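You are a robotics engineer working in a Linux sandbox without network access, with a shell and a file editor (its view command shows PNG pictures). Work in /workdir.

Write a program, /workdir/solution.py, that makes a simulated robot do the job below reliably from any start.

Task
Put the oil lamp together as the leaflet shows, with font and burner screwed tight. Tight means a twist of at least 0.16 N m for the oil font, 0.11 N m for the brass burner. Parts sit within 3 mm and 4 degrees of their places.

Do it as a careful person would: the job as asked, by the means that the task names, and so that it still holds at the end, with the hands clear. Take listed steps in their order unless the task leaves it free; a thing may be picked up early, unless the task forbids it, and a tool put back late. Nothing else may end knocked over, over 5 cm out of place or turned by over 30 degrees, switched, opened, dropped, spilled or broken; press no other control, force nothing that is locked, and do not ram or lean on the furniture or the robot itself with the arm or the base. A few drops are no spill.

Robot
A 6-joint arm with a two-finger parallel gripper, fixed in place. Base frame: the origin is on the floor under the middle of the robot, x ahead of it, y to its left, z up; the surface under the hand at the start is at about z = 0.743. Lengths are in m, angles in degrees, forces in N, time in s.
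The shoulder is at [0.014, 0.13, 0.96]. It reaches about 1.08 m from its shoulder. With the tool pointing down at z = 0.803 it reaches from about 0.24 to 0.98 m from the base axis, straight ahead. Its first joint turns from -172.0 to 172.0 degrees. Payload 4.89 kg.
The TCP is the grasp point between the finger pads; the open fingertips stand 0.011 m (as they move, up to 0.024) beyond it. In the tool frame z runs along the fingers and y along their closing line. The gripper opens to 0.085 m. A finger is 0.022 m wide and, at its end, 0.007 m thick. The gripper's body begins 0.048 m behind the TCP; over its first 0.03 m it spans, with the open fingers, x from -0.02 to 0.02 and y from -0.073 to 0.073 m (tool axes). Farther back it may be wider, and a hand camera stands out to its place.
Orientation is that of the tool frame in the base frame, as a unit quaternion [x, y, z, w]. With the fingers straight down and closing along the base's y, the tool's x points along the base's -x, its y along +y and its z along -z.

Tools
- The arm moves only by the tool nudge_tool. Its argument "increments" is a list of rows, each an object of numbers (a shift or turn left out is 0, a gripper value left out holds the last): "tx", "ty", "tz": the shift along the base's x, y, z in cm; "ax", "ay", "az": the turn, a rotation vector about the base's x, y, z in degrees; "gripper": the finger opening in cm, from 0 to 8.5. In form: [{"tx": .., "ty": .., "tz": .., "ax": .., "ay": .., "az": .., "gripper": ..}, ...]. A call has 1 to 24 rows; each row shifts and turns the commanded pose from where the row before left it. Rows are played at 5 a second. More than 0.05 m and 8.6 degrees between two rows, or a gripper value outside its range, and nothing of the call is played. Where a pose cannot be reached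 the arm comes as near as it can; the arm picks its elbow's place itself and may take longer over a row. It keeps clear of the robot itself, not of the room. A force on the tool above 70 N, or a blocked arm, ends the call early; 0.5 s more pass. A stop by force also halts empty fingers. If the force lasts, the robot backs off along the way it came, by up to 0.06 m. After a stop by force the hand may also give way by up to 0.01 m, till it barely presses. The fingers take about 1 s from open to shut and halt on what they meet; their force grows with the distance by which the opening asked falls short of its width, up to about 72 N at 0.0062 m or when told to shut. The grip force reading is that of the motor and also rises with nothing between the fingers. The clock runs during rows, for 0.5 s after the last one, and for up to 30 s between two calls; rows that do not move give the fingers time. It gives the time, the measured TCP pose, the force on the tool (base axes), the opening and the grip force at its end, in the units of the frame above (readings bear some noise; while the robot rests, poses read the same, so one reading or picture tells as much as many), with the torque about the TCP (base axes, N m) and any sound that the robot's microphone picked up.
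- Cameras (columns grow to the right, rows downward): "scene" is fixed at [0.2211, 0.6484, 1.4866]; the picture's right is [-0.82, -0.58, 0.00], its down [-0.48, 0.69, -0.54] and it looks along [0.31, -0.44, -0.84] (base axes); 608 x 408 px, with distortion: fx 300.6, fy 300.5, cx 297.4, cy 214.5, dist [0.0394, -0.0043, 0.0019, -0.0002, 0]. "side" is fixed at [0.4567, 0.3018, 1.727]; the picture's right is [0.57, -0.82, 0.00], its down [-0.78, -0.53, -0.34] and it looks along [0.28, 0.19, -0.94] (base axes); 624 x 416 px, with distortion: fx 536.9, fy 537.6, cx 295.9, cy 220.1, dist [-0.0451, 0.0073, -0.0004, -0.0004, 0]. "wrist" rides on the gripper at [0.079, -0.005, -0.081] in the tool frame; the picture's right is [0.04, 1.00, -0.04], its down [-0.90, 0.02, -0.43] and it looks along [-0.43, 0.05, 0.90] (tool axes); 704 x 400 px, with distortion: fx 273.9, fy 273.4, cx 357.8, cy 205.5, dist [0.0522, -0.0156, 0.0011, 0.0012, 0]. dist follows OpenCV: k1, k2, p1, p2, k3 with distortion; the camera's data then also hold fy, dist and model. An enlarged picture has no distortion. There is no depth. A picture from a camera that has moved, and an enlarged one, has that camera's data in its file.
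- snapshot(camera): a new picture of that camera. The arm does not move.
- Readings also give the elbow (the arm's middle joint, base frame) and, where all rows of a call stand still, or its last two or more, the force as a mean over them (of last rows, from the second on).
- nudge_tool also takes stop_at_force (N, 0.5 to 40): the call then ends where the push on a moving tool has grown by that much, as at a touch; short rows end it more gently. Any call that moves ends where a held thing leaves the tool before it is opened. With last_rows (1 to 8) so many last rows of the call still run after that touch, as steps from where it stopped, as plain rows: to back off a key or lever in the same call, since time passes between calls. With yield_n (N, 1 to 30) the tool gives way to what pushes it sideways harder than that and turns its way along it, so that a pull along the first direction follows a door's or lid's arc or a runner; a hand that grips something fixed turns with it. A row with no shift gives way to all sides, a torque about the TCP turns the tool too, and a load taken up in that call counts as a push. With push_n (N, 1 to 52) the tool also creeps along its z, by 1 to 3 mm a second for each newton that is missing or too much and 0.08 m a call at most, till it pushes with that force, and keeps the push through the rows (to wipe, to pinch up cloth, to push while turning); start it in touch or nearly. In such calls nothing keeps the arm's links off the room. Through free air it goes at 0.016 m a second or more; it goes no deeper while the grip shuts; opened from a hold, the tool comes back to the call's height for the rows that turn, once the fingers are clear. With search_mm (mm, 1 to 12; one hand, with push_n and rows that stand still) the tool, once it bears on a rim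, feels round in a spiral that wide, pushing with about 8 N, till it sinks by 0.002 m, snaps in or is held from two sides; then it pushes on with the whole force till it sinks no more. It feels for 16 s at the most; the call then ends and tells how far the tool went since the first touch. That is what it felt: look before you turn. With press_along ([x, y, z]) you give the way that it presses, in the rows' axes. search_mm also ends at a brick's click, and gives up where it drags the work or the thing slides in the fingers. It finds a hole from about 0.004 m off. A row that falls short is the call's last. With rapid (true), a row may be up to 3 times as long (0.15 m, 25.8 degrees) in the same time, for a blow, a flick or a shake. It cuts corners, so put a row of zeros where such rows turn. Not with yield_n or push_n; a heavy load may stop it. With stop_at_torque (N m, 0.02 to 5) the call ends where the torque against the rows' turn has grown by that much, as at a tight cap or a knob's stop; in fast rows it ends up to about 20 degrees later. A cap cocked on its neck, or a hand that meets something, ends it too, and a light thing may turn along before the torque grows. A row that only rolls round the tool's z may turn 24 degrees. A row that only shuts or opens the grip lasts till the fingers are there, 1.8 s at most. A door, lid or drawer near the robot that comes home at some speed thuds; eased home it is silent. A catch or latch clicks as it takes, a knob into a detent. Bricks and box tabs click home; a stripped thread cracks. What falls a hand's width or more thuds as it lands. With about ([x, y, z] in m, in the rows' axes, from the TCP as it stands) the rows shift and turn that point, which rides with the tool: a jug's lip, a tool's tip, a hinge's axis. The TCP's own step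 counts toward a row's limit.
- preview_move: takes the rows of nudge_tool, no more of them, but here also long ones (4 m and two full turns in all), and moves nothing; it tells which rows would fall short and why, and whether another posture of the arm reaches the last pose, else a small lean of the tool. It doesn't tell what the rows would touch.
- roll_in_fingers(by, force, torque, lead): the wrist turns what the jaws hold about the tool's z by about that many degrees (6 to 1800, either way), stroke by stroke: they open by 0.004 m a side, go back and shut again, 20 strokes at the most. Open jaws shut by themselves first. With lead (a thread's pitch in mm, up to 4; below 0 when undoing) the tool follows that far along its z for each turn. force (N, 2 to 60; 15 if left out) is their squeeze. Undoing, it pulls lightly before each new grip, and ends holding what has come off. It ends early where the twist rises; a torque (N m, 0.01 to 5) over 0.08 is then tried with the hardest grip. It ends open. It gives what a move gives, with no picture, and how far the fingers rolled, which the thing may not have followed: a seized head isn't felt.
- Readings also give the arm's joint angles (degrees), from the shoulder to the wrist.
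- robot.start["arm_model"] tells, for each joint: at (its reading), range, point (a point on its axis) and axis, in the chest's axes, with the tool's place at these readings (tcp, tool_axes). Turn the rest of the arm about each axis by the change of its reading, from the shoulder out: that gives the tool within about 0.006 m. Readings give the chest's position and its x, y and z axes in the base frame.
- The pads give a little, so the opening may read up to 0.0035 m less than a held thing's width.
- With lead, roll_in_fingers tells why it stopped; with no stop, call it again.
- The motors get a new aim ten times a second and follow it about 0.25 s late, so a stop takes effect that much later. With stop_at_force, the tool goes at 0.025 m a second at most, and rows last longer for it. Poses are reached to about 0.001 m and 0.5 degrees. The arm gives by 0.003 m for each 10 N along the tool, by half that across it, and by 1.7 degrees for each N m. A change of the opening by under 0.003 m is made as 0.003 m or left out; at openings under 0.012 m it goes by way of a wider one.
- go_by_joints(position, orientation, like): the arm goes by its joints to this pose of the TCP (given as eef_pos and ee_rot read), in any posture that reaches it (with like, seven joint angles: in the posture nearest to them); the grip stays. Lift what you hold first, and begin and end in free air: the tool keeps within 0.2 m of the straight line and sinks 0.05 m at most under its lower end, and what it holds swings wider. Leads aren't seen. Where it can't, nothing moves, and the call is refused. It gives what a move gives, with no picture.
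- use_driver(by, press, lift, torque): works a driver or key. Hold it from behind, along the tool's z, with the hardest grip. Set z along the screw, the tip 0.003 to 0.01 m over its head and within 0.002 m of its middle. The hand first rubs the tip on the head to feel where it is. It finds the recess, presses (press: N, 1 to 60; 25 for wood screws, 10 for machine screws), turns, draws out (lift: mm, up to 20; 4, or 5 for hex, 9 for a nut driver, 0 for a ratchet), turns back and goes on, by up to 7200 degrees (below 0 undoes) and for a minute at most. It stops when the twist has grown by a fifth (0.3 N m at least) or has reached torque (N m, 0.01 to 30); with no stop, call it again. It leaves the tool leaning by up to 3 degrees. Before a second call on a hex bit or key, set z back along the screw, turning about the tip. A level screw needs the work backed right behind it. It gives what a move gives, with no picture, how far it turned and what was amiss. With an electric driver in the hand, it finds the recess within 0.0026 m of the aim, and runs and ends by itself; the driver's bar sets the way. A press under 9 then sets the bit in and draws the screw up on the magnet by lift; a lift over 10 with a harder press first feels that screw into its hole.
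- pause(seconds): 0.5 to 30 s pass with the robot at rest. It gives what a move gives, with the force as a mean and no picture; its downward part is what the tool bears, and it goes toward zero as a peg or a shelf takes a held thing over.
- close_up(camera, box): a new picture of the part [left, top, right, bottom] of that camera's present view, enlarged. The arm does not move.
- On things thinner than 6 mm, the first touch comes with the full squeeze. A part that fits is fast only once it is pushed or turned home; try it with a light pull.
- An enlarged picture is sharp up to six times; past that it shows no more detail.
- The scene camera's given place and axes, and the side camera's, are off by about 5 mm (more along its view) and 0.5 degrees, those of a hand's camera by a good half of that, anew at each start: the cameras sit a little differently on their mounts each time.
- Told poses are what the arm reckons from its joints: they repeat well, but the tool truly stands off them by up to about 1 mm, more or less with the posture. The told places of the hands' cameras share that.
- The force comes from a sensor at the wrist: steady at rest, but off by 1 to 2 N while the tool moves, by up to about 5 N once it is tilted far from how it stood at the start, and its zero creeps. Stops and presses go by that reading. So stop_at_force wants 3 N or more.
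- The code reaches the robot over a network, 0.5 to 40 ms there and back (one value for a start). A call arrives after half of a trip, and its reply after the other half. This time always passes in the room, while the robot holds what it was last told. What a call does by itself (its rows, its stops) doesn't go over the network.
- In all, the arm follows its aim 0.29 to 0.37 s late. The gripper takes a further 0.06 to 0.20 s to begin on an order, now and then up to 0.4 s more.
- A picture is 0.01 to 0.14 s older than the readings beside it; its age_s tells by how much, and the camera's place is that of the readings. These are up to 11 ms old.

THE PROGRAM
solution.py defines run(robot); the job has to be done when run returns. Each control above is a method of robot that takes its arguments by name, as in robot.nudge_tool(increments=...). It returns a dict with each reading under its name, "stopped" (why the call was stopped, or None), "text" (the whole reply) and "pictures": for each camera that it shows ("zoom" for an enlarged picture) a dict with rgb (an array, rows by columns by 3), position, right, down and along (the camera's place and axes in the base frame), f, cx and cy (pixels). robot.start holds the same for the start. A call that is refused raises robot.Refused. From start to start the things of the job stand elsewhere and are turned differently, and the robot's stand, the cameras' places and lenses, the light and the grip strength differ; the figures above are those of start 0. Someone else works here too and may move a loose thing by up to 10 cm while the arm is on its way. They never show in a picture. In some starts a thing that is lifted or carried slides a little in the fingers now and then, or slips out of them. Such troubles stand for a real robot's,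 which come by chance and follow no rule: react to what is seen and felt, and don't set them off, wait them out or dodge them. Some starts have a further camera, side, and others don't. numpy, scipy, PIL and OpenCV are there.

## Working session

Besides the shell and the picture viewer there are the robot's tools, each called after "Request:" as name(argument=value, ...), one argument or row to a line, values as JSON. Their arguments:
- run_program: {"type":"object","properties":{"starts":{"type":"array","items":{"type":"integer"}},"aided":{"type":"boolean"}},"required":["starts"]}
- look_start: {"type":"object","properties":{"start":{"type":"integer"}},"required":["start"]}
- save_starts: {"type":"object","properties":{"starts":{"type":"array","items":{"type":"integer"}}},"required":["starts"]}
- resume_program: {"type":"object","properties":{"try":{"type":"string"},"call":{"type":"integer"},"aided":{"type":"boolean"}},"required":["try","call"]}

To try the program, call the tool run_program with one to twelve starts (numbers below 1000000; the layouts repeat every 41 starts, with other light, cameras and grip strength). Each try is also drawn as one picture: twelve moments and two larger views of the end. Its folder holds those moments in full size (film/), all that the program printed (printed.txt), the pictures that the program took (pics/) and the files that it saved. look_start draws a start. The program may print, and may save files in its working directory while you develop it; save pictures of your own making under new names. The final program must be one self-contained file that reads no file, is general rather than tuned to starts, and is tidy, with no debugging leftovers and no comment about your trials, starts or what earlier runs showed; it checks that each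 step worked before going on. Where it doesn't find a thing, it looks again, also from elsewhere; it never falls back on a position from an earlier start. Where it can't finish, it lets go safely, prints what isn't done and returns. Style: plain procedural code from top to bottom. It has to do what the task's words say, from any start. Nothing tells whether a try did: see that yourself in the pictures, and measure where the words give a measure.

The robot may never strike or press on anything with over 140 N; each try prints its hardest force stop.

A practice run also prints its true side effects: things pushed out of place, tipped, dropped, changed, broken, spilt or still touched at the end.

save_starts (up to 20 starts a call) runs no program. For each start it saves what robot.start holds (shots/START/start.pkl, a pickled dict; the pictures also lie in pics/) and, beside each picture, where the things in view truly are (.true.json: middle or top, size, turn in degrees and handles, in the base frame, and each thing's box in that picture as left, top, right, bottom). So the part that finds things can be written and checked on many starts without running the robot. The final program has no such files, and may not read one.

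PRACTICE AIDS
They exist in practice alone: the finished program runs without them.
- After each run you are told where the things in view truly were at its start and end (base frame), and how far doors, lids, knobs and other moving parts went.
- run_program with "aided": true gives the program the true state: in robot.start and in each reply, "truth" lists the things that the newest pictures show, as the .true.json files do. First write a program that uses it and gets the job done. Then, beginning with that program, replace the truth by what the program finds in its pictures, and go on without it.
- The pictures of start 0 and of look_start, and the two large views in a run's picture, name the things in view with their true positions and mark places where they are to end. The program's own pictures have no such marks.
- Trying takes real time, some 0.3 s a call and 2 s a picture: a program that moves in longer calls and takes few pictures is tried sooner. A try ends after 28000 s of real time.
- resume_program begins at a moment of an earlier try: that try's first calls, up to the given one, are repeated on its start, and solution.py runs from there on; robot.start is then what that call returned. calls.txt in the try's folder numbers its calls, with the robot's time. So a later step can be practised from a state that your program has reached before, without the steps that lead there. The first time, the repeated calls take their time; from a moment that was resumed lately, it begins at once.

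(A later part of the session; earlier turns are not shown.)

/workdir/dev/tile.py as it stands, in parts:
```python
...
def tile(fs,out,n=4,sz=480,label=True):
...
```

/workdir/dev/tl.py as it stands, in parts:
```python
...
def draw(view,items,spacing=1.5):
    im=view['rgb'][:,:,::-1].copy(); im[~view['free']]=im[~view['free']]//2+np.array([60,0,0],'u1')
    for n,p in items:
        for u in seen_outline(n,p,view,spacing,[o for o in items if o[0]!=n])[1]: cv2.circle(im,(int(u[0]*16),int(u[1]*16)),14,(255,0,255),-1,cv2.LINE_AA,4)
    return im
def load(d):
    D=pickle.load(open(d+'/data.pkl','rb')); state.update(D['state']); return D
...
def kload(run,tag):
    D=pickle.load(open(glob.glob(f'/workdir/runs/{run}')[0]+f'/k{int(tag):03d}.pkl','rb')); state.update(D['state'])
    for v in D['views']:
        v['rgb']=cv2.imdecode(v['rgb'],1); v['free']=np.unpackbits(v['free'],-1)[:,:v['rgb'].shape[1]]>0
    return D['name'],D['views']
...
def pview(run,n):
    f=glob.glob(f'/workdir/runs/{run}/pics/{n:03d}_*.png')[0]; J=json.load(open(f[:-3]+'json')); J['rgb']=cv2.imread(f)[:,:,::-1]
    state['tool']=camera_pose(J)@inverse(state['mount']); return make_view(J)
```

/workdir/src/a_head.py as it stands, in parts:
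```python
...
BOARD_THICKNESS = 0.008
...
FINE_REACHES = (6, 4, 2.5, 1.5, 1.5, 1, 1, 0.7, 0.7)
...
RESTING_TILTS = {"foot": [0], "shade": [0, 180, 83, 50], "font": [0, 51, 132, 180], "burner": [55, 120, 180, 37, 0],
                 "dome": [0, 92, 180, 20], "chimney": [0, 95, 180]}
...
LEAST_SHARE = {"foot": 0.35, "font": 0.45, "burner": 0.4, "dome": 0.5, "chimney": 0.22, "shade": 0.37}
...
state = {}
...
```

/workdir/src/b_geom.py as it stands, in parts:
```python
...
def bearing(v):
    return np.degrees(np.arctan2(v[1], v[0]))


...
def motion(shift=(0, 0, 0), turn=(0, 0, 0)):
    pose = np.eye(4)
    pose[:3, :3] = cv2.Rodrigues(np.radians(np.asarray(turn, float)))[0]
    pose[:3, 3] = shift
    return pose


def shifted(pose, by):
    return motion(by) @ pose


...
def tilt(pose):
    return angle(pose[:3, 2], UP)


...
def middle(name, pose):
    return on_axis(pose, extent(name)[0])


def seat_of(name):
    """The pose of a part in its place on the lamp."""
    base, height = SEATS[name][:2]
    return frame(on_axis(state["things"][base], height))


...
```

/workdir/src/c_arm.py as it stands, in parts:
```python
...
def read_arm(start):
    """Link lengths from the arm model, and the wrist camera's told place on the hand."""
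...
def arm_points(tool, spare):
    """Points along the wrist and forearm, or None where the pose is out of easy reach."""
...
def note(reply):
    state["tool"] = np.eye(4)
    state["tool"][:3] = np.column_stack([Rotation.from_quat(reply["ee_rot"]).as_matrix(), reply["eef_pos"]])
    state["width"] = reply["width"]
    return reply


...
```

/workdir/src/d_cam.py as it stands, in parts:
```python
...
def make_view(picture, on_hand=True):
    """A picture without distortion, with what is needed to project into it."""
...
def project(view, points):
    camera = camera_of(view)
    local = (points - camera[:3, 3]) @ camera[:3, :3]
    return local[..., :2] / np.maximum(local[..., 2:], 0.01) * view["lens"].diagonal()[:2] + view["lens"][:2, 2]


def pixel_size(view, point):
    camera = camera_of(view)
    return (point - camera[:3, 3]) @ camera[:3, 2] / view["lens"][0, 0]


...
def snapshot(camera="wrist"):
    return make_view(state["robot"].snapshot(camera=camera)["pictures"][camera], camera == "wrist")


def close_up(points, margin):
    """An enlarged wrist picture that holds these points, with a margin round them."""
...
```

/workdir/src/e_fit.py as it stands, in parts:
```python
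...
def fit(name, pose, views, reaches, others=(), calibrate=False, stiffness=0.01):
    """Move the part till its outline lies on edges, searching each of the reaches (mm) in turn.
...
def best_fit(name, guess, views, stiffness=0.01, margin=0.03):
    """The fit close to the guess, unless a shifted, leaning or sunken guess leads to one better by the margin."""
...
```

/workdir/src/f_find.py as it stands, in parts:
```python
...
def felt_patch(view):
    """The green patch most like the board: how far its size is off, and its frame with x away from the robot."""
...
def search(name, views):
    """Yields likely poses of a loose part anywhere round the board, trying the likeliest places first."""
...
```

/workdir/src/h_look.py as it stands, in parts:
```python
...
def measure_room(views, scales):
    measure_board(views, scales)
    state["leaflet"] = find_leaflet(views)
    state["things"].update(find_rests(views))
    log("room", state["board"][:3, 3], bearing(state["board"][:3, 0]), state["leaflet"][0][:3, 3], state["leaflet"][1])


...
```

View /workdir/runs/023_start527175/film.png

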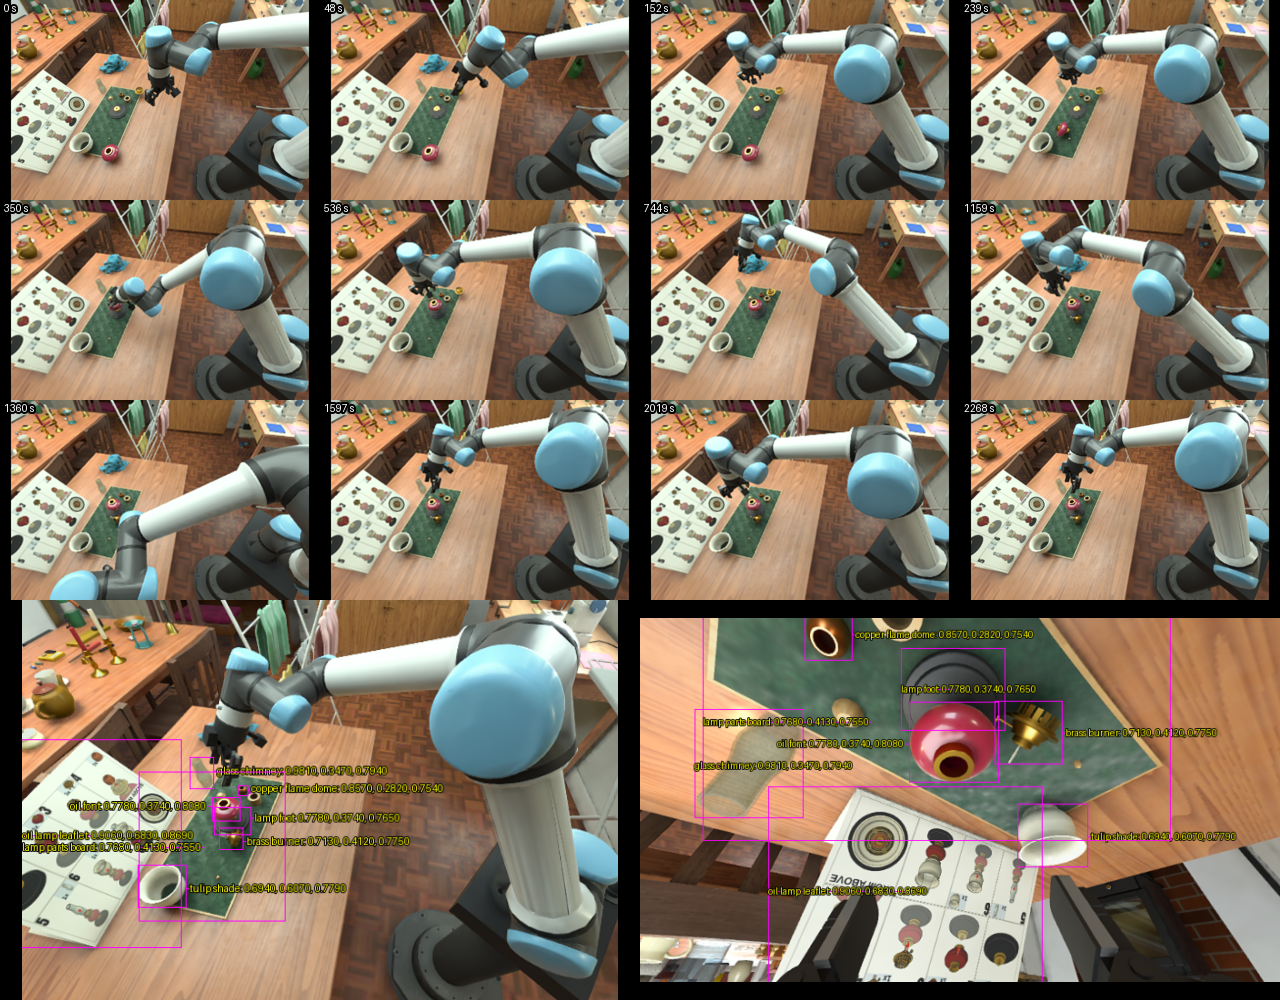

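```bash
cd /workdir/runs/023_start527175 && ls; ls pics | wc -l; cut -c1-200 calls.txt | sed -n 1,330p | grep -v "close_up\|snapshot" | awk 'NR>50' | head -230
```

```text
calls.txt
film
film.png
pics
printed.txt
solution.py
718
93 250.8 s nudge_tool
95 256.4 s nudge_tool
96 257.9 s nudge_tool
98 262.3 s nudge_tool
100 268.8 s nudge_tool
102 271.6 s nudge_tool
104 274.4 s nudge_tool
106 285.0 s nudge_tool
107 287.3 s nudge_tool
109 290.3 s nudge_tool
111 292.5 s nudge_tool
113 295.1 s nudge_tool
115 297.2 s nudge_tool
117 299.4 s nudge_tool
119 312.0 s nudge_tool
121 314.8 s nudge_tool
123 317.8 s nudge_tool
125 324.6 s nudge_tool
126 327.5 s nudge_tool
128 332.4 s nudge_tool
129 333.7 s nudge_tool
130 335.6 s nudge_tool
131 337.8 s nudge_tool
133 342.9 s nudge_tool
135 345.9 s nudge_tool
136 347.0 s nudge_tool
137 350.3 s nudge_tool
138 351.8 s nudge_tool
139 354.1 s nudge_tool
140 356.9 s nudge_tool
142 359.7 s nudge_tool
144 362.6 s nudge_tool
146 368.9 s nudge_tool
147 373.3 s nudge_tool
148 376.4 s nudge_tool
149 378.3 s nudge_tool
150 383.8 s nudge_tool
151 385.8 s nudge_tool
152 390.1 s nudge_tool
153 391.4 s nudge_tool
154 392.7 s nudge_tool
155 394.0 s nudge_tool
156 395.9 s nudge_tool
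157 401.5 s nudge_tool
158 403.4 s nudge_tool
159 407.7 s nudge_tool
160 409.0 s nudge_tool
161 410.9 s nudge_tool
162 416.5 s nudge_tool
163 418.0 s nudge_tool
164 422.3 s nudge_tool
165 423.6 s nudge_tool
166 425.3 s nudge_tool
167 430.9 s nudge_tool
168 432.8 s nudge_tool
169 437.1 s nudge_tool
170 438.4 s nudge_tool
171 439.7 s nudge_tool
172 441.5 s nudge_tool
173 443.9 s nudge_tool
174 445.4 s nudge_tool
175 449.8 s nudge_tool
176 451.1 s nudge_tool
177 452.4 s nudge_tool
178 453.7 s nudge_tool
179 455.6 s nudge_tool
180 456.9 s nudge_tool
181 458.3 s nudge_tool
182 459.6 s nudge_tool
183 460.9 s nudge_tool
184 462.2 s nudge_tool
185 463.5 s nudge_tool
186 464.9 s nudge_tool
187 466.2 s nudge_tool
188 467.5 s nudge_tool
189 468.8 s nudge_tool
190 470.1 s nudge_tool
191 471.4 s nudge_tool
192 472.8 s nudge_tool
193 474.1 s nudge_tool
194 475.4 s nudge_tool
195 476.7 s nudge_tool
196 478.0 s nudge_tool
197 479.4 s nudge_tool
198 480.7 s nudge_tool
199 482.0 s nudge_tool
200 483.3 s nudge_tool
201 484.6 s nudge_tool
202 485.9 s nudge_tool
203 487.2 s nudge_tool
204 488.6 s nudge_tool
205 489.9 s nudge_tool
206 491.2 s nudge_tool
207 492.5 s nudge_tool
208 493.8 s nudge_tool
209 495.2 s nudge_tool
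210 496.5 s nudge_tool
211 497.8 s nudge_tool
212 499.1 s nudge_tool
213 500.4 s nudge_tool
214 501.7 s nudge_tool
215 503.1 s nudge_tool
216 504.4 s nudge_tool
217 505.7 s nudge_tool
218 507.0 s nudge_tool
219 508.3 s nudge_tool
220 509.6 s nudge_tool
221 511.0 s nudge_tool
222 512.3 s nudge_tool
223 513.6 s nudge_tool
224 514.9 s nudge_tool
225 516.2 s nudge_tool
226 517.6 s nudge_tool
227 518.9 s nudge_tool
228 520.2 s nudge_tool
229 521.5 s nudge_tool
230 522.8 s nudge_tool
231 524.1 s nudge_tool
232 525.5 s nudge_tool
233 526.8 s nudge_tool
234 529.5 s nudge_tool
235 531.5 s nudge_tool
236 536.0 s nudge_tool
238 538.8 s nudge_tool
240 541.8 s nudge_tool
242 549.9 s nudge_tool
243 553.6 s nudge_tool
245 559.1 s nudge_tool
246 560.4 s nudge_tool
247 562.3 s nudge_tool
248 564.4 s nudge_tool
250 569.1 s nudge_tool
251 570.8 s nudge_tool
252 572.1 s nudge_tool
253 574.5 s nudge_tool
255 577.3 s nudge_tool
257 580.2 s nudge_tool
259 589.3 s nudge_tool
261 592.1 s nudge_tool
263 595.1 s nudge_tool
265 600.9 s nudge_tool
267 606.6 s nudge_tool
268 608.1 s nudge_tool
270 612.5 s nudge_tool
272 619.3 s nudge_tool
274 622.0 s nudge_tool
276 624.9 s nudge_tool
278 636.1 s nudge_tool
279 638.2 s nudge_tool
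281 641.2 s nudge_tool
283 643.4 s nudge_tool
285 646.0 s nudge_tool
287 648.1 s nudge_tool
289 650.3 s nudge_tool
291 665.3 s nudge_tool
293 668.1 s nudge_tool
295 671.1 s nudge_tool
297 680.1 s nudge_tool
298 683.8 s nudge_tool
300 689.3 s nudge_tool
301 690.6 s nudge_tool
302 691.9 s nudge_tool
303 693.2 s nudge_tool
304 695.1 s nudge_tool
305 697.2 s nudge_tool
307 701.3 s nudge_tool
308 703.0 s nudge_tool
309 704.4 s nudge_tool
310 706.5 s nudge_tool
312 709.3 s nudge_tool
314 712.3 s nudge_tool
316 720.9 s nudge_tool
318 723.7 s nudge_tool
320 726.7 s nudge_tool
322 732.6 s nudge_tool
324 738.2 s nudge_tool
325 739.7 s nudge_tool
327 744.1 s nudge_tool
329 750.5 s nudge_tool
```

```bash
cd /workdir/runs/023_start527175 && sed -n 330,480p calls.txt | awk '{printf "%s:%s:%s ", $1,$2,substr($4,1,4)}'; echo; ls film; ls pics | grep png | sed -n 60,190p | tr '\n' ' '; cat pics/$(ls pics | grep json | sed -n 100p)
```

```text
330:750.5:clos 331:753.3:nudg 332:753.3:clos 333:756.0:nudg 334:756.1:clos 335:766.7:nudg 336:768.8:nudg 337:768.9:snap 338:771.8:nudg 339:771.9:snap 340:774.0:nudg 341:774.0:snap 342:776.6:nudg 343:776.6:snap 344:778.8:nudg 345:778.8:snap 346:780.9:nudg 347:781.0:snap 348:795.6:nudg 349:795.6:clos 350:798.4:nudg 351:798.4:clos 352:801.3:nudg 353:801.4:clos 354:817.2:nudg 355:821.0:nudg 356:821.0:clos 357:825.7:nudg 358:827.0:nudg 359:828.8:nudg 360:830.9:nudg 361:830.9:clos 362:837.9:nudg 363:837.9:clos 364:840.9:nudg 365:842.2:nudg 366:843.5:nudg 367:845.2:nudg 368:849.4:nudg 369:850.7:nudg 370:853.0:nudg 371:857.0:nudg 372:857.0:clos 373:859.7:nudg 374:859.8:clos 375:862.7:nudg 376:862.8:clos 377:871.3:nudg 378:877.0:nudg 379:880.7:nudg 380:880.8:clos 381:886.2:nudg 382:887.9:nudg 383:889.3:nudg 384:891.8:nudg 385:898.7:nudg 386:902.0:nudg 387:902.1:clos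 388:904.8:nudg 389:904.9:clos 390:907.8:nudg 391:907.8:clos 392:916.1:nudg 393:916.1:clos 394:918.9:nudg 395:918.9:clos 396:921.9:nudg 397:921.9:clos 398:934.8:nudg 399:934.9:clos 400:937.6:nudg 401:937.6:clos 402:940.6:nudg 403:940.6:clos 404:948.8:nudg 405:948.9:clos 406:951.6:nudg 407:951.6:clos 408:954.6:nudg 409:954.6:clos 410:964.0:nudg 411:964.0:clos 412:966.8:nudg 413:966.8:clos 414:969.8:nudg 415:969.8:clos 416:975.5:nudg 417:975.6:clos 418:978.3:nudg 419:978.4:clos 420:981.1:nudg 421:981.1:clos 422:987.1:nudg 423:987.1:clos 424:989.9:nudg 425:989.9:clos 426:992.7:nudg 427:992.7:clos 428:1003.5:nudg 429:1005.0:nudg 430:1005.1:snap 431:1007.8:nudg 432:1007.9:snap 433:1010.0:nudg 434:1010.0:snap 435:1012.6:nudg 436:1012.6:snap 437:1014.8:nudg 438:1014.8:snap 439:1016.9:nudg 440:1017.0:snap 441:1030.0:nudg 442:1030.0:clos 443:1032.8:nudg 444:1032.8:clos 445:1035.8:nudg 446:1035.8:clos 447:1042.2:nudg 448:1046.4:nudg 449:1049.3:nudg 450:1051.2:nudg 451:1052.1:nudg 452:1053.6:nudg 453:1057.9:nudg 454:1059.2:nudg 455:1061.2:nudg 456:1062.5:nudg 457:1063.8:nudg 458:1065.1:nudg 459:1066.4:nudg 460:1067.8:nudg 461:1069.1:nudg 462:1071.0:nudg 463:1072.9:nudg 464:1078.6:nudg 465:1080.1:nudg 466:1080.2:clos 467:1082.9:nudg 468:1082.9:clos 469:1085.9:nudg 470:1085.9:clos 471:1100.0:nudg 472:1103.3:nudg 473:1103.4:clos 474:1108.1:nudg 475:1109.5:nudg 476:1111.2:nudg 477:1113.3:nudg 478:1113.3:clos 479:1118.7:nudg 480:1118.8:clos 
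00_0s.png
01_48s.png
02_152s.png
03_239s.png
04_350s.png
05_536s.png
06_744s.png
07_1159s.png
08_1360s.png
09_1597s.png
10_2019s.png
11_2268s.png
148_zoom.png 151_zoom.png 157_zoom.png 159_zoom.png 167_zoom.png 169_zoom.png 171_zoom.png 271_zoom.png 273_zoom.png 275_zoom.png 278_zoom.png 284_zoom.png 289_zoom.png 291_zoom.png 293_zoom.png 295_zoom.png 297_zoom.png 300_zoom.png 302_zoom.png 305_zoom.png 307_zoom.png 309_zoom.png 311_zoom.png 313_zoom.png 317_wrist.png 319_wrist.png 321_wrist.png 323_wrist.png 325_wrist.png 327_wrist.png 329_zoom.png 331_zoom.png 334_zoom.png 337_zoom.png 344_zoom.png 350_zoom.png 352_zoom.png 354_zoom.png 356_zoom.png 358_zoom.png 360_zoom.png 362_zoom.png 365_zoom.png 368_zoom.png 370_zoom.png 372_zoom.png 374_zoom.png 377_wrist.png 379_wrist.png 381_wrist.png 383_wrist.png 385_wrist.png 387_wrist.png 390_zoom.png 392_zoom.png 394_zoom.png 397_zoom.png 402_zoom.png 405_zoom.png 414_zoom.png 416_zoom.png 418_zoom.png 422_zoom.png 430_zoom.png 432_zoom.png 434_zoom.png 436_zoom.png 438_zoom.png 440_zoom.png 443_zoom.png 445_zoom.png 447_zoom.png 449_zoom.png 451_zoom.png 453_zoom.png 455_zoom.png 457_zoom.png 459_zoom.png 461_zoom.png 463_zoom.png 465_zoom.png 468_zoom.png 470_zoom.png 472_zoom.png 475_wrist.png 477_wrist.png 479_wrist.png 481_wrist.png 483_wrist.png 485_wrist.png 487_zoom.png 489_zoom.png 491_zoom.png 512_zoom.png 514_zoom.png 516_zoom.png 520_zoom.png 525_zoom.png 527_zoom.png 536_zoom.png 538_zoom.png 540_zoom.png 544_zoom.png 547_zoom.png 549_zoom.png 551_zoom.png 553_zoom.png 555_zoom.png 557_zoom.png 559_zoom.png 561_zoom.png 563_zoom.png 565_zoom.png 567_zoom.png 569_zoom.png 571_zoom.png 573_zoom.png 577_wrist.png 579_wrist.png 581_wrist.png 583_wrist.png 585_wrist.png 587_wrist.png 589_zoom.png 591_zoom.png 593_zoom.png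 597_zoom.png 600_zoom.png 602_zoom.png 604_zoom.png 606_zoom.png {"position": [0.7794, 0.1195, 0.9557], "right": [-0.9018, 0.4323, 0.0012], "down": [0.2751, 0.5718, 0.773], "along": [0.3334, 0.6973, -0.6345], "f": 1765.4, "cx": 350.6, "cy": 464.8, "age_s": 0.033}
```

```bash
cd /workdir && cat dev/tile.py; cat > dev/sheet.py <<'E'
import sys,glob,cv2,numpy as np
run,a,b=sys.argv[1],int(sys.argv[2]),int(sys.argv[3]); S=int(sys.argv[4]) if len(sys.argv)>4 else 200
F=[f for f in sorted(glob.glob(f'/workdir/runs/{run}/pics/*.png'),key=lambda f:int(f.split('/')[-1].split('_')[0])) if a<=int(f.split('/')[-1].split('_')[0])<=b]
T=[]
for f in F:
    im=cv2.imread(f); k=S/max(im.shape[:2]); im=cv2.resize(im,None,fx=k,fy=k,interpolation=cv2.INTER_AREA); t=np.zeros((S,S,3),'u1'); t[:im.shape[0],:im.shape[1]]=im[:S,:S]
    cv2.putText(t,f.split('/')[-1].split('_')[0],(2,14),0,.5,(0,255,255),2); T.append(t)
n=1600//S
T+=[np.zeros_like(T[0])]*(-len(T)%n)
cv2.imwrite('/tmp/sheet.png',np.vstack([np.hstack(T[i:i+n]) for i in range(0,len(T),n)]))
E
python3 dev/sheet.py 023_start527175 278 545
```

```text
import sys,cv2,numpy as np,os
def tile(fs,out,n=4,sz=480,label=True):
    ims=[]
    for f in fs:
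        im=cv2.imread(f) if isinstance(f,str) else f
        k=sz/max(im.shape[:2]); im=cv2.resize(im,None,fx=k,fy=k,interpolation=cv2.INTER_AREA if k<1 else cv2.INTER_CUBIC)
        if label and isinstance(f,str): cv2.putText(im,os.path.basename(f)[:-4],(3,14),0,0.5,(0,255,255),1)
        ims.append(im)
    H=max(i.shape[0] for i in ims);W=max(i.shape[1] for i in ims)
    ims=[cv2.copyMakeBorder(i,0,H-i.shape[0],0,W-i.shape[1],0) for i in ims]
    while len(ims)%n: ims.append(ims[0]*0)
    cv2.imwrite(out,np.vstack([np.hstack(ims[i:i+n]) for i in range(0,len(ims),n)]))
if __name__=='__main__': tile(sys.argv[4:],sys.argv[1],int(sys.argv[2]),int(sys.argv[3]))
```

View /tmp/sheet.png

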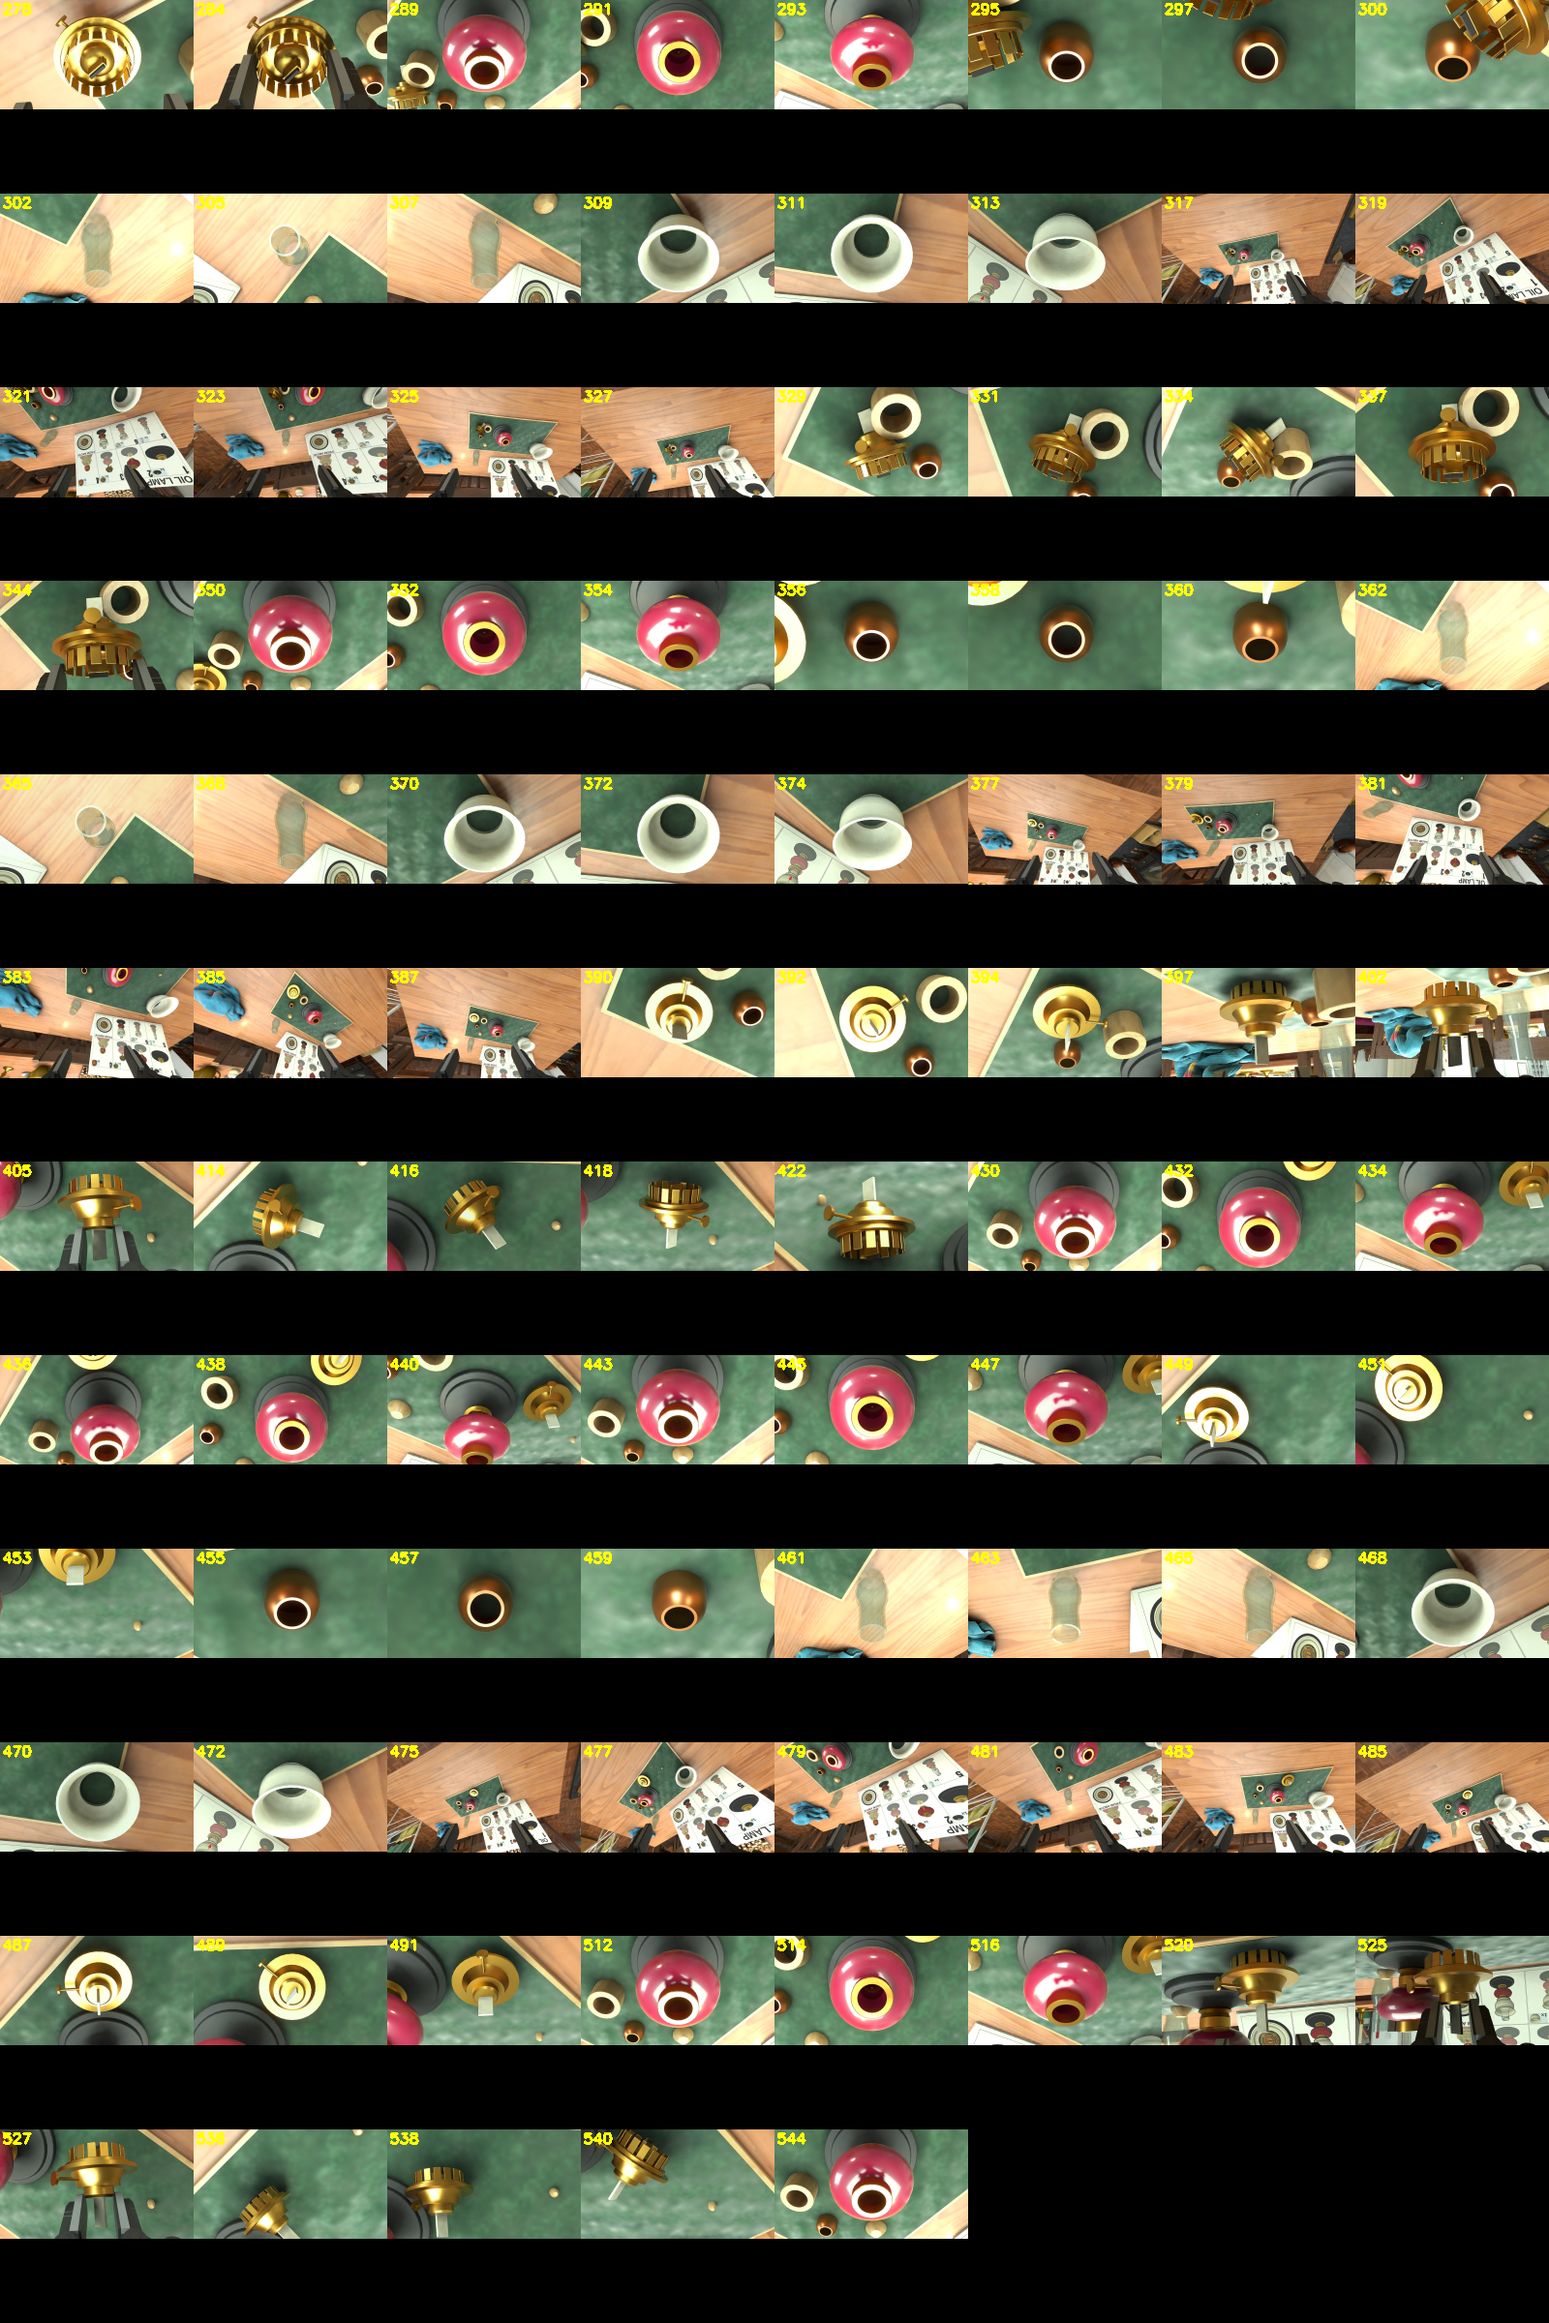

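```bash
cd /workdir && cat > solution.py <<'E'
def run(robot):
    print(robot.start["text"])
    robot.snapshot(camera="scene"); robot.snapshot(camera="wrist")
    robot.close_up(camera="scene", box=[150,120,450,330])
E
cat > /tmp/d3.py <<'E'
exec(open('/workdir/dev/tl.py').read())
print(glob.glob('/workdir/runs/*start79'),glob.glob('/workdir/runs/*start38'))
for n in (397,402,405,422,520,525,527):
    J=json.load(open(f'/workdir/runs/023_start527175/pics/{n}_zoom.json')); print(n,J['position'],J['along'],J['down'])
E
python3 /tmp/d3.py
```

```text
['/workdir/runs/020_start79'] []
397 [0.6627, 0.2092, 0.8136] [0.9558, 0.066, -0.2865] [0.2883, -0.0209, 0.9573]
402 [0.6975, 0.2132, 0.8204] [0.9561, 0.0679, -0.2851] [0.2874, -0.0268, 0.9575]
405 [0.6339, 0.3863, 0.933] [0.2662, 0.1688, -0.949] [0.3117, 0.9165, 0.2505]
422 [0.6542, 0.3079, 0.8933] [0.1297, 0.6973, -0.7049] [-0.2447, -0.6664, -0.7042]
520 [0.5399, 0.3203, 0.8145] [0.8725, 0.3885, -0.2963] [0.2921, 0.0712, 0.9537]
525 [0.5697, 0.3352, 0.8213] [0.874, 0.3903, -0.2896] [0.2871, 0.0661, 0.9557]
527 [0.6335, 0.3884, 0.9337] [0.2653, 0.1639, -0.9501] [0.32, 0.9146, 0.2472]
```

Request:
resume_program(
  try="023_start527175",
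  call=381,
)

```text
start 527175: the program ran to its end; ended at 886 s after 3 calls; force stops 0; side effects: none; picture: runs/024_start527175/film.png
truly, at the start (base frame, m): lamp foot middle [0.765, 0.368, 0.765], turned -71.0 degrees; copper flame dome middle [0.856, 0.282, 0.754], turned -143.0 degrees; glass chimney middle [0.981, 0.347, 0.794], turned 125.0 degrees; tulip shade middle [0.693, 0.606, 0.779], turned 9.0 degrees; oil font middle [0.563, 0.533, 0.774], turned 137.0 degrees; brass burner middle [0.773, 0.183, 0.772], turned -42.0 degrees; lamp parts board middle [0.767, 0.413, 0.755], turned -57.0 degrees
truly, at the end (base frame, m): lamp foot middle [0.767, 0.368, 0.765], turned -81.0 degrees; copper flame dome middle [0.857, 0.282, 0.754], turned -143.0 degrees; glass chimney middle [0.981, 0.347, 0.794], turned 125.0 degrees; tulip shade middle [0.694, 0.606, 0.779], turned 9.0 degrees; oil font middle [0.767, 0.368, 0.808], turned 158.0 degrees; brass burner middle [0.676, 0.43, 0.778], turned 141.0 degrees; lamp parts board middle [0.768, 0.413, 0.755], turned -57.0 degrees; oil lamp leaflet middle [0.906, 0.683, 0.869], turned -53.0 degrees
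time_s: 886.2
eef_pos: [0.6686, 0.3872, 0.7824]
ee_rot: [0.659, 0.509, 0.438, -0.339]
ft_force: [1.1, 3.7, -0.9]
wrist_torque: [-0.1, 0.02, 0.01]
width: 0.0567
finger_force: 0.1
joint angles: [3.8, 57.6, 0.0, 104.0, 198.5, 28.9, 130.7]
elbow: [0.4179, 0.0309, 1.1879]
joints allow a turn about the tool's z of: [40.0, -300.0]
the forearm leant on something, up to 69 N
chest position: [0.0, -0.0002, 0.9599]
chest axes: [[1.0, 0.0, 0.0], [0.0, 1.0, 0.0], [0.0, 0.0, 1.0]]
hardest press of base, trunk or arm so far: 61 N
stops so far: 1
stopped in row 11: the arm was blocked; the commanded pose is now the measured one
```

View /workdir/runs/024_start527175/film.png

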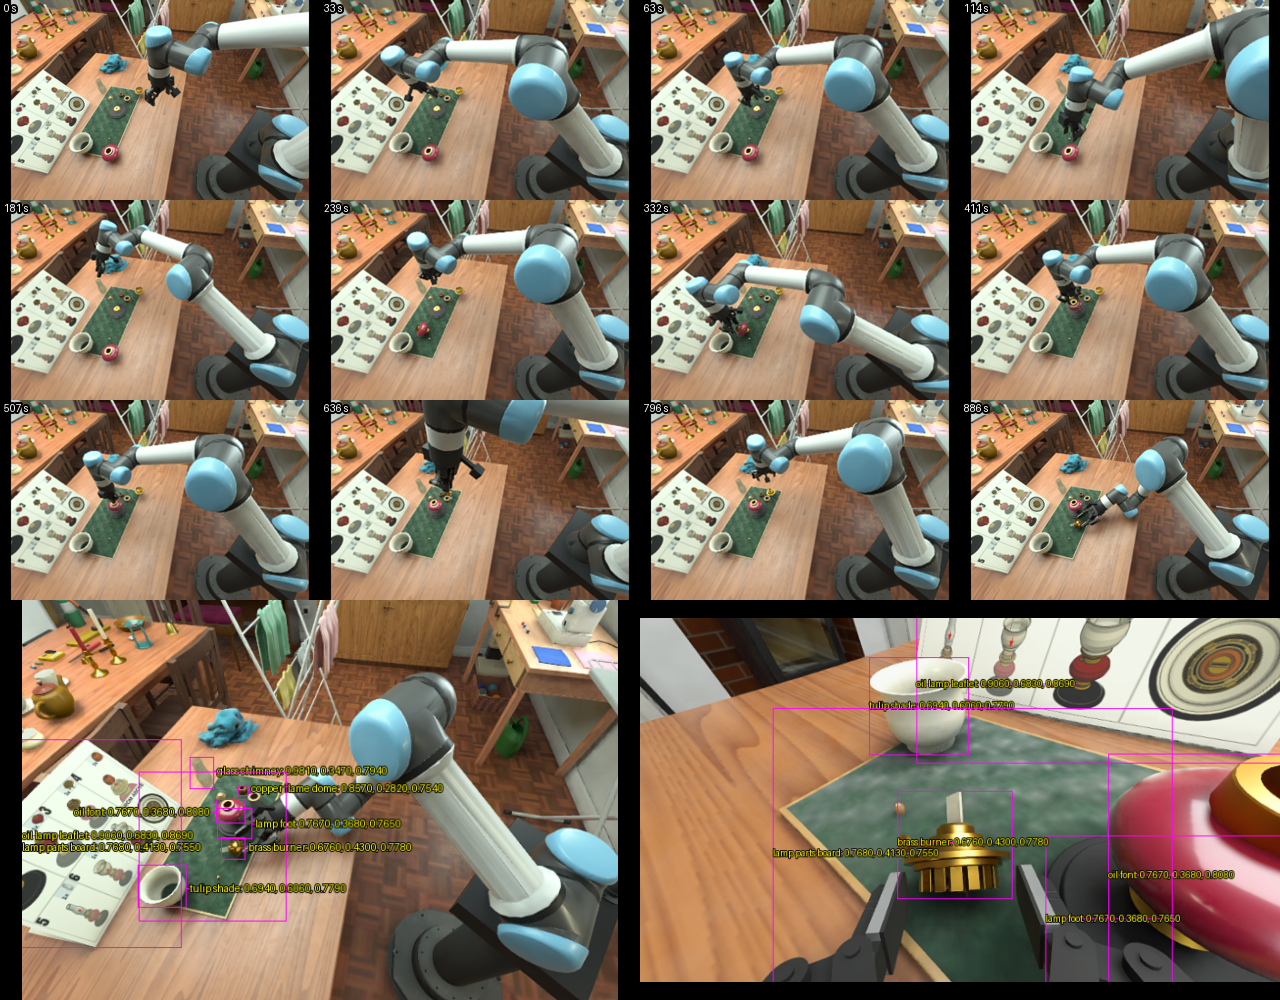

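```bash
cd /workdir && ls runs/024_start527175/pics | tail; python3 - <<'E'
import pickle,glob
d=pickle.load(open(sorted(glob.glob('/workdir/shots/*/start.pkl'))[0],'rb')); 
for k,v in d['arm_model'].items(): print(k,v)
E
grep -l "leant" runs/*/printed.txt runs/*/log.txt 2>/dev/null | head
```

```text
426_scene.json
426_scene.png
427_wrist.json
427_wrist.png
428_zoom.json
428_zoom.png
at [19.55, 9.7, 0.0, 100.5, 110.26, 90.03, 19.5]
range [[-170.0, 170.0], [-95.0, 112.0], [0.0, 0.0], [2.0, 164.0], [-66.0, 273.0], [-170.0, 170.0], [-175.0, 175.0]]
point [[0.06, 0.0, 0.0], [0.0138, 0.13, 0.0], [0.0138, 0.13, 0.0], [0.1251, 0.0306, 0.4189], [0.4718, 0.1537, 0.2835], [0.4293, 0.2734, 0.2835], [0.5236, 0.3068, 0.1836]]
axis [[0.0, 0.0, 1.0], [-0.3347, 0.9423, 0.0], [0.0, 0.0, 0.0], [-0.3347, 0.9423, 0.0], [0.3347, -0.9423, 0.0], [-0.9423, -0.3347, -0.0009], [0.001, -0.0002, -1.0]]
slides [False, False, False, False, False, False, False]
tcp [0.5238, 0.3068, 0.0416]
tool_axes [[-1.0, -0.0009, -0.001], [-0.0009, 1.0, -0.0002], [0.001, -0.0002, -1.0]]
runs/024_start527175/printed.txt
```

View /workdir/runs/024_start527175/pics/428_zoom.png

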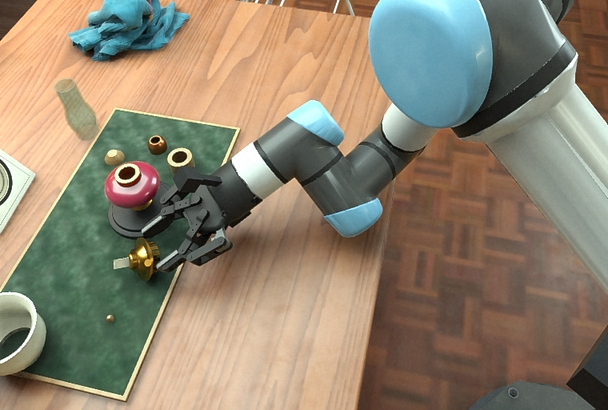

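```bash
cd /workdir && cat > /tmp/d3.py <<'E'
exec(open('/workdir/dev/tl.py').read())
kload('020_start79',1)
print(state['shoulder'])
note({'ee_rot':[0.659, 0.509, 0.438, -0.339],'eef_pos':[0.6686, 0.3872, 0.7824],'width':.0567})
A=arm_points(state['tool'],0); print(A)
J=json.load(open('/workdir/runs/024_start527175/pics/428_zoom.json')); J['rgb']=cv2.imread('/workdir/runs/024_start527175/pics/428_zoom.png')
v=make_view(J,False); im=cv2.resize(v['rgb'],None,fx=2,fy=2,interpolation=cv2.INTER_CUBIC)
for p in A[:9]:
    u=project(v,p)*2; cv2.circle(im,tuple(u.astype(int)),4,(0,0,255),-1); cv2.circle(im,tuple(u.astype(int)),int(2*.05/pixel_size(v,p)),(0,255,255),1)
    u=project(v,np.array([*p[:2],.734]))*2; cv2.circle(im,tuple(u.astype(int)),4,(255,0,0),-1)
cv2.imwrite('/tmp/a.png',im)
E
python3 /tmp/d3.py
```

```text
[ 0.06   -0.0001  0.9599]
[[0.6263 0.2247 0.8528]
 [0.6124 0.1712 0.876 ]
 [0.5726 0.1685 0.8459]
 [0.5328 0.1658 0.8158]
 [0.5372 0.099  0.8158]
 [0.5417 0.0321 0.8158]
 [0.524  0.031  0.8689]
 [0.5064 0.0298 0.9221]
 [0.4887 0.0286 0.9752]
 [0.471  0.0274 1.0283]
 [0.4533 0.0262 1.0815]
 [0.4357 0.025  1.1346]
 [0.418  0.0239 1.1877]]
```

View /tmp/a.png

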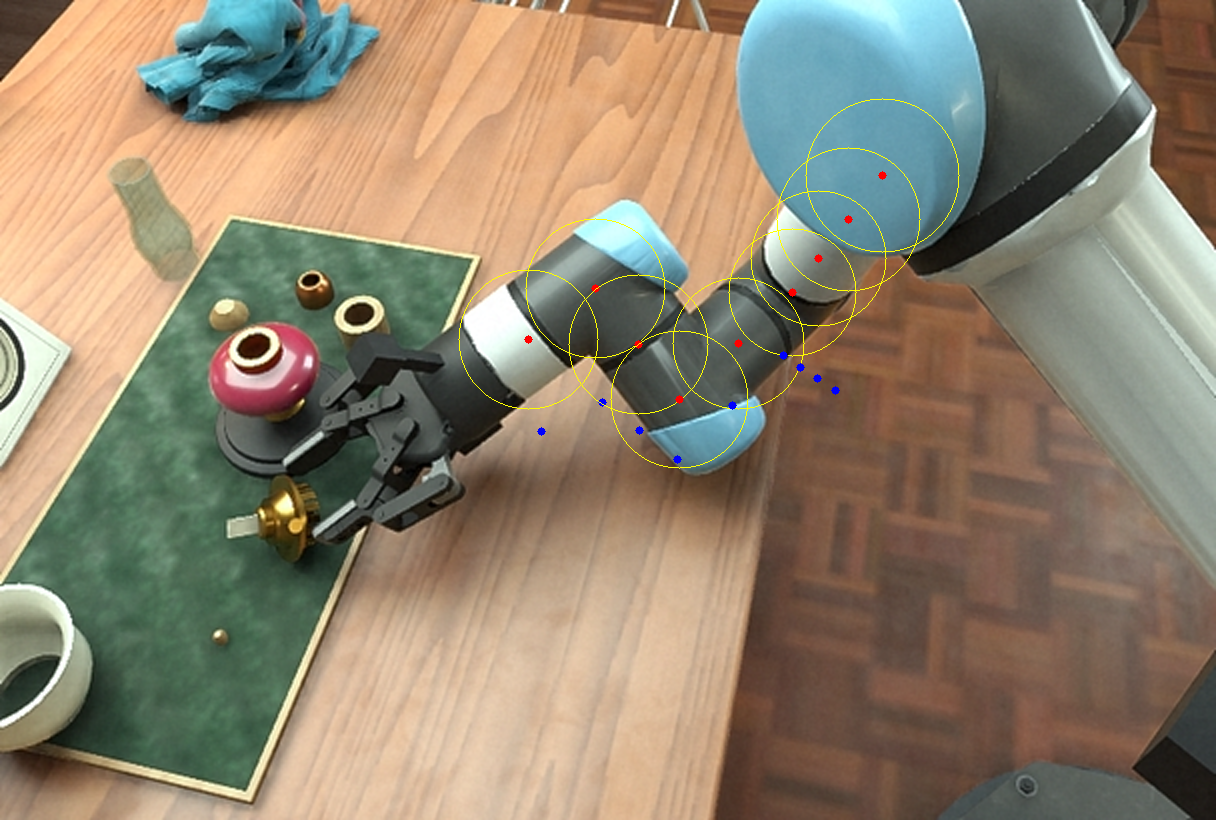

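Request:
save_starts(
  starts=[527175],
)

```text
shots/527175: start.pkl, pics/000_scene.true.json, pics/000_wrist.true.json, pics/000_side.true.json
```

```bash
cd /workdir && cp dev/final_023.py solution.py && ls runs/023_start527175/pics | grep png | sort -n | sed 's/_zoom.png//; s/_wrist.png/w/' | tr '\n' ' '
```

```text
000_scene.png 000_side.png 000w 003w 006w 008w 011w 013w 015w 018w 021 023 026 028 031 033 037 040 042 045 047 050 053 055 058 061 063 065 068 070 072 075 077 079 083 088 094 096 098 101 103 105 108 110 112 114 118 120 122 125 127 131w 133w 135w 137w 139w 141w 144 146 148 151 157 159 167 169 171 271 273 275 278 284 289 291 293 295 297 300 302 305 307 309 311 313 317w 319w 321w 323w 325w 327w 329 331 334 337 344 350 352 354 356 358 360 362 365 368 370 372 374 377w 379w 381w 383w 385w 387w 390 392 394 397 402 405 414 416 418 422 430 432 434 436 438 440 443 445 447 449 451 453 455 457 459 461 463 465 468 470 472 475w 477w 479w 481w 483w 485w 487 489 491 512 514 516 520 525 527 536 538 540 544 547 549 551 553 555 557 559 561 563 565 567 569 571 573 577w 579w 581w 583w 585w 587w 589 591 593 597 600 602 604 606 608 610 612 614 616 618 620 623 625 627 629 631 633 637 639 641 643 645 647 649 651 653 656 658 660 662w 664w 666w 668w 670w 672w 674 676 678 681 683 685 687 689 691 693 695 697 699 701 703 705 707 709 711 713 716 720 722 724 726 728 730 732 734 736 738 740 742 744w 746w 748w 750w 752w 754w 757 759 761 763 765 767 769 771 773 775 777 779 781 783 785 787 789 791 794 796 798 802 804 806 808 810 812 814 816 818 820 822 824 826w 828w 830w 832w 834w 836w 839 841 843 845 847 849 851 853 855 857 859 861 863 865 867 869 871 874 878 880 882 886 888 890 892 894 896 898 900 902 904 906 908 910w 912w 914w 916w 918w 920w 923 925 927 929 932 934 937 939 941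 943 945 947 949 951 953 955 957 959 961 963 966 
```

```bash
cd /workdir && cat >> dev/tl.py <<'E'
def restate(run):
    """state after the first search, rebuilt from the pictures of a run"""
    f=f'/tmp/state_{run}.pkl'
    if os.path.exists(f): state.update(pickle.load(open(f,'rb'))); return
    state.update(scale=1.0, mount_error=np.zeros(6), calibrated=False, things={}, held={}, done=[], surveys=0)
    read_arm(pickle.load(open(f'/workdir/shots/{run.split("start")[1]}/start.pkl','rb')))
    P=sorted((int(os.path.basename(p).split('_')[0]),p.split('_')[-1][:-4]) for p in glob.glob(f'/workdir/runs/{run}/pics/*.png')); P=[p for p in P if p[0]]
    k=[p[1] for p in P].index('zoom'); N=[p[0] for p in P]
    state['board']=felt_patch(pview(run,N[k-7]))[1]; state["leaflet"] = state["board"] @ motion((0.17, 0, -BOARD_THICKNESS)), 0.6
    V=[pview(run,n) for n in N[k-6:k]]; measure_room(V,np.arange(0.88, 1.08, 0.004))
    C=[pview(run,n) for n in N[k:k+6]]; foot,s=fit('foot',next(search('foot',V)),C,(8,6,*FINE_REACHES),calibrate=True); state['calibrated']=True; state['width']=.05
    C+=[pview(run,n) for n in N[k+6:k+9]]; state['things']['foot'],s=fit('foot',foot,C,FINE_REACHES[2:],calibrate=True); print('foot',s,state['scale'])
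    measure_room(V,[state['scale']]); k+=9
    for name in list(RESTING_TILTS)[1:]:
        for g in search(name,V):
            p,s=best_fit(name,g,[pview(run,n) for n in N[k:k+3]]); k+=3; print(name,s,middle(name,p))
            if s>LEAST_SHARE[name]: state['things'][name]=p; break
    pickle.dump(dict(state),open(f,'wb'))
E
cat > /tmp/d4.py <<'E'
exec(open('/workdir/dev/tl.py').read())
R='023_start527175'; restate(R); T=state['things']; state['width']=.07
T['foot'],s=best_fit('foot',shifted(T['foot'],(.013,.006,0)),[pview(R,n) for n in (436,438,440)]); print(s)
T['font'],s=best_fit('font',seat_of('font'),[pview(R,n) for n in (544,547,549)]); print(s)
del T['burner']; print(state['board'][2,3])
pickle.dump(dict(state),open('/tmp/s527.pkl','wb'))
for a in 577,662,744,826,910:
    state['width']=.085
    V=[pview(R,n) for n in range(a,a+12,2)]
    for p in search('burner',V): print(a,middle('burner',p),tilt(p),bearing(p[:3,2]))
tile([draw(v,list(T.items()),4) for v in V],'/tmp/a.png',2,704)
E
time python3 /tmp/d4.py 2>&1 | grep -v '^  '; python3 dev/sheet.py 023_start527175 589 660 200
```

```text
Still running in the background as job /tmp/bash_jobs.1000/8e98e17530ed (pid 6548).
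```

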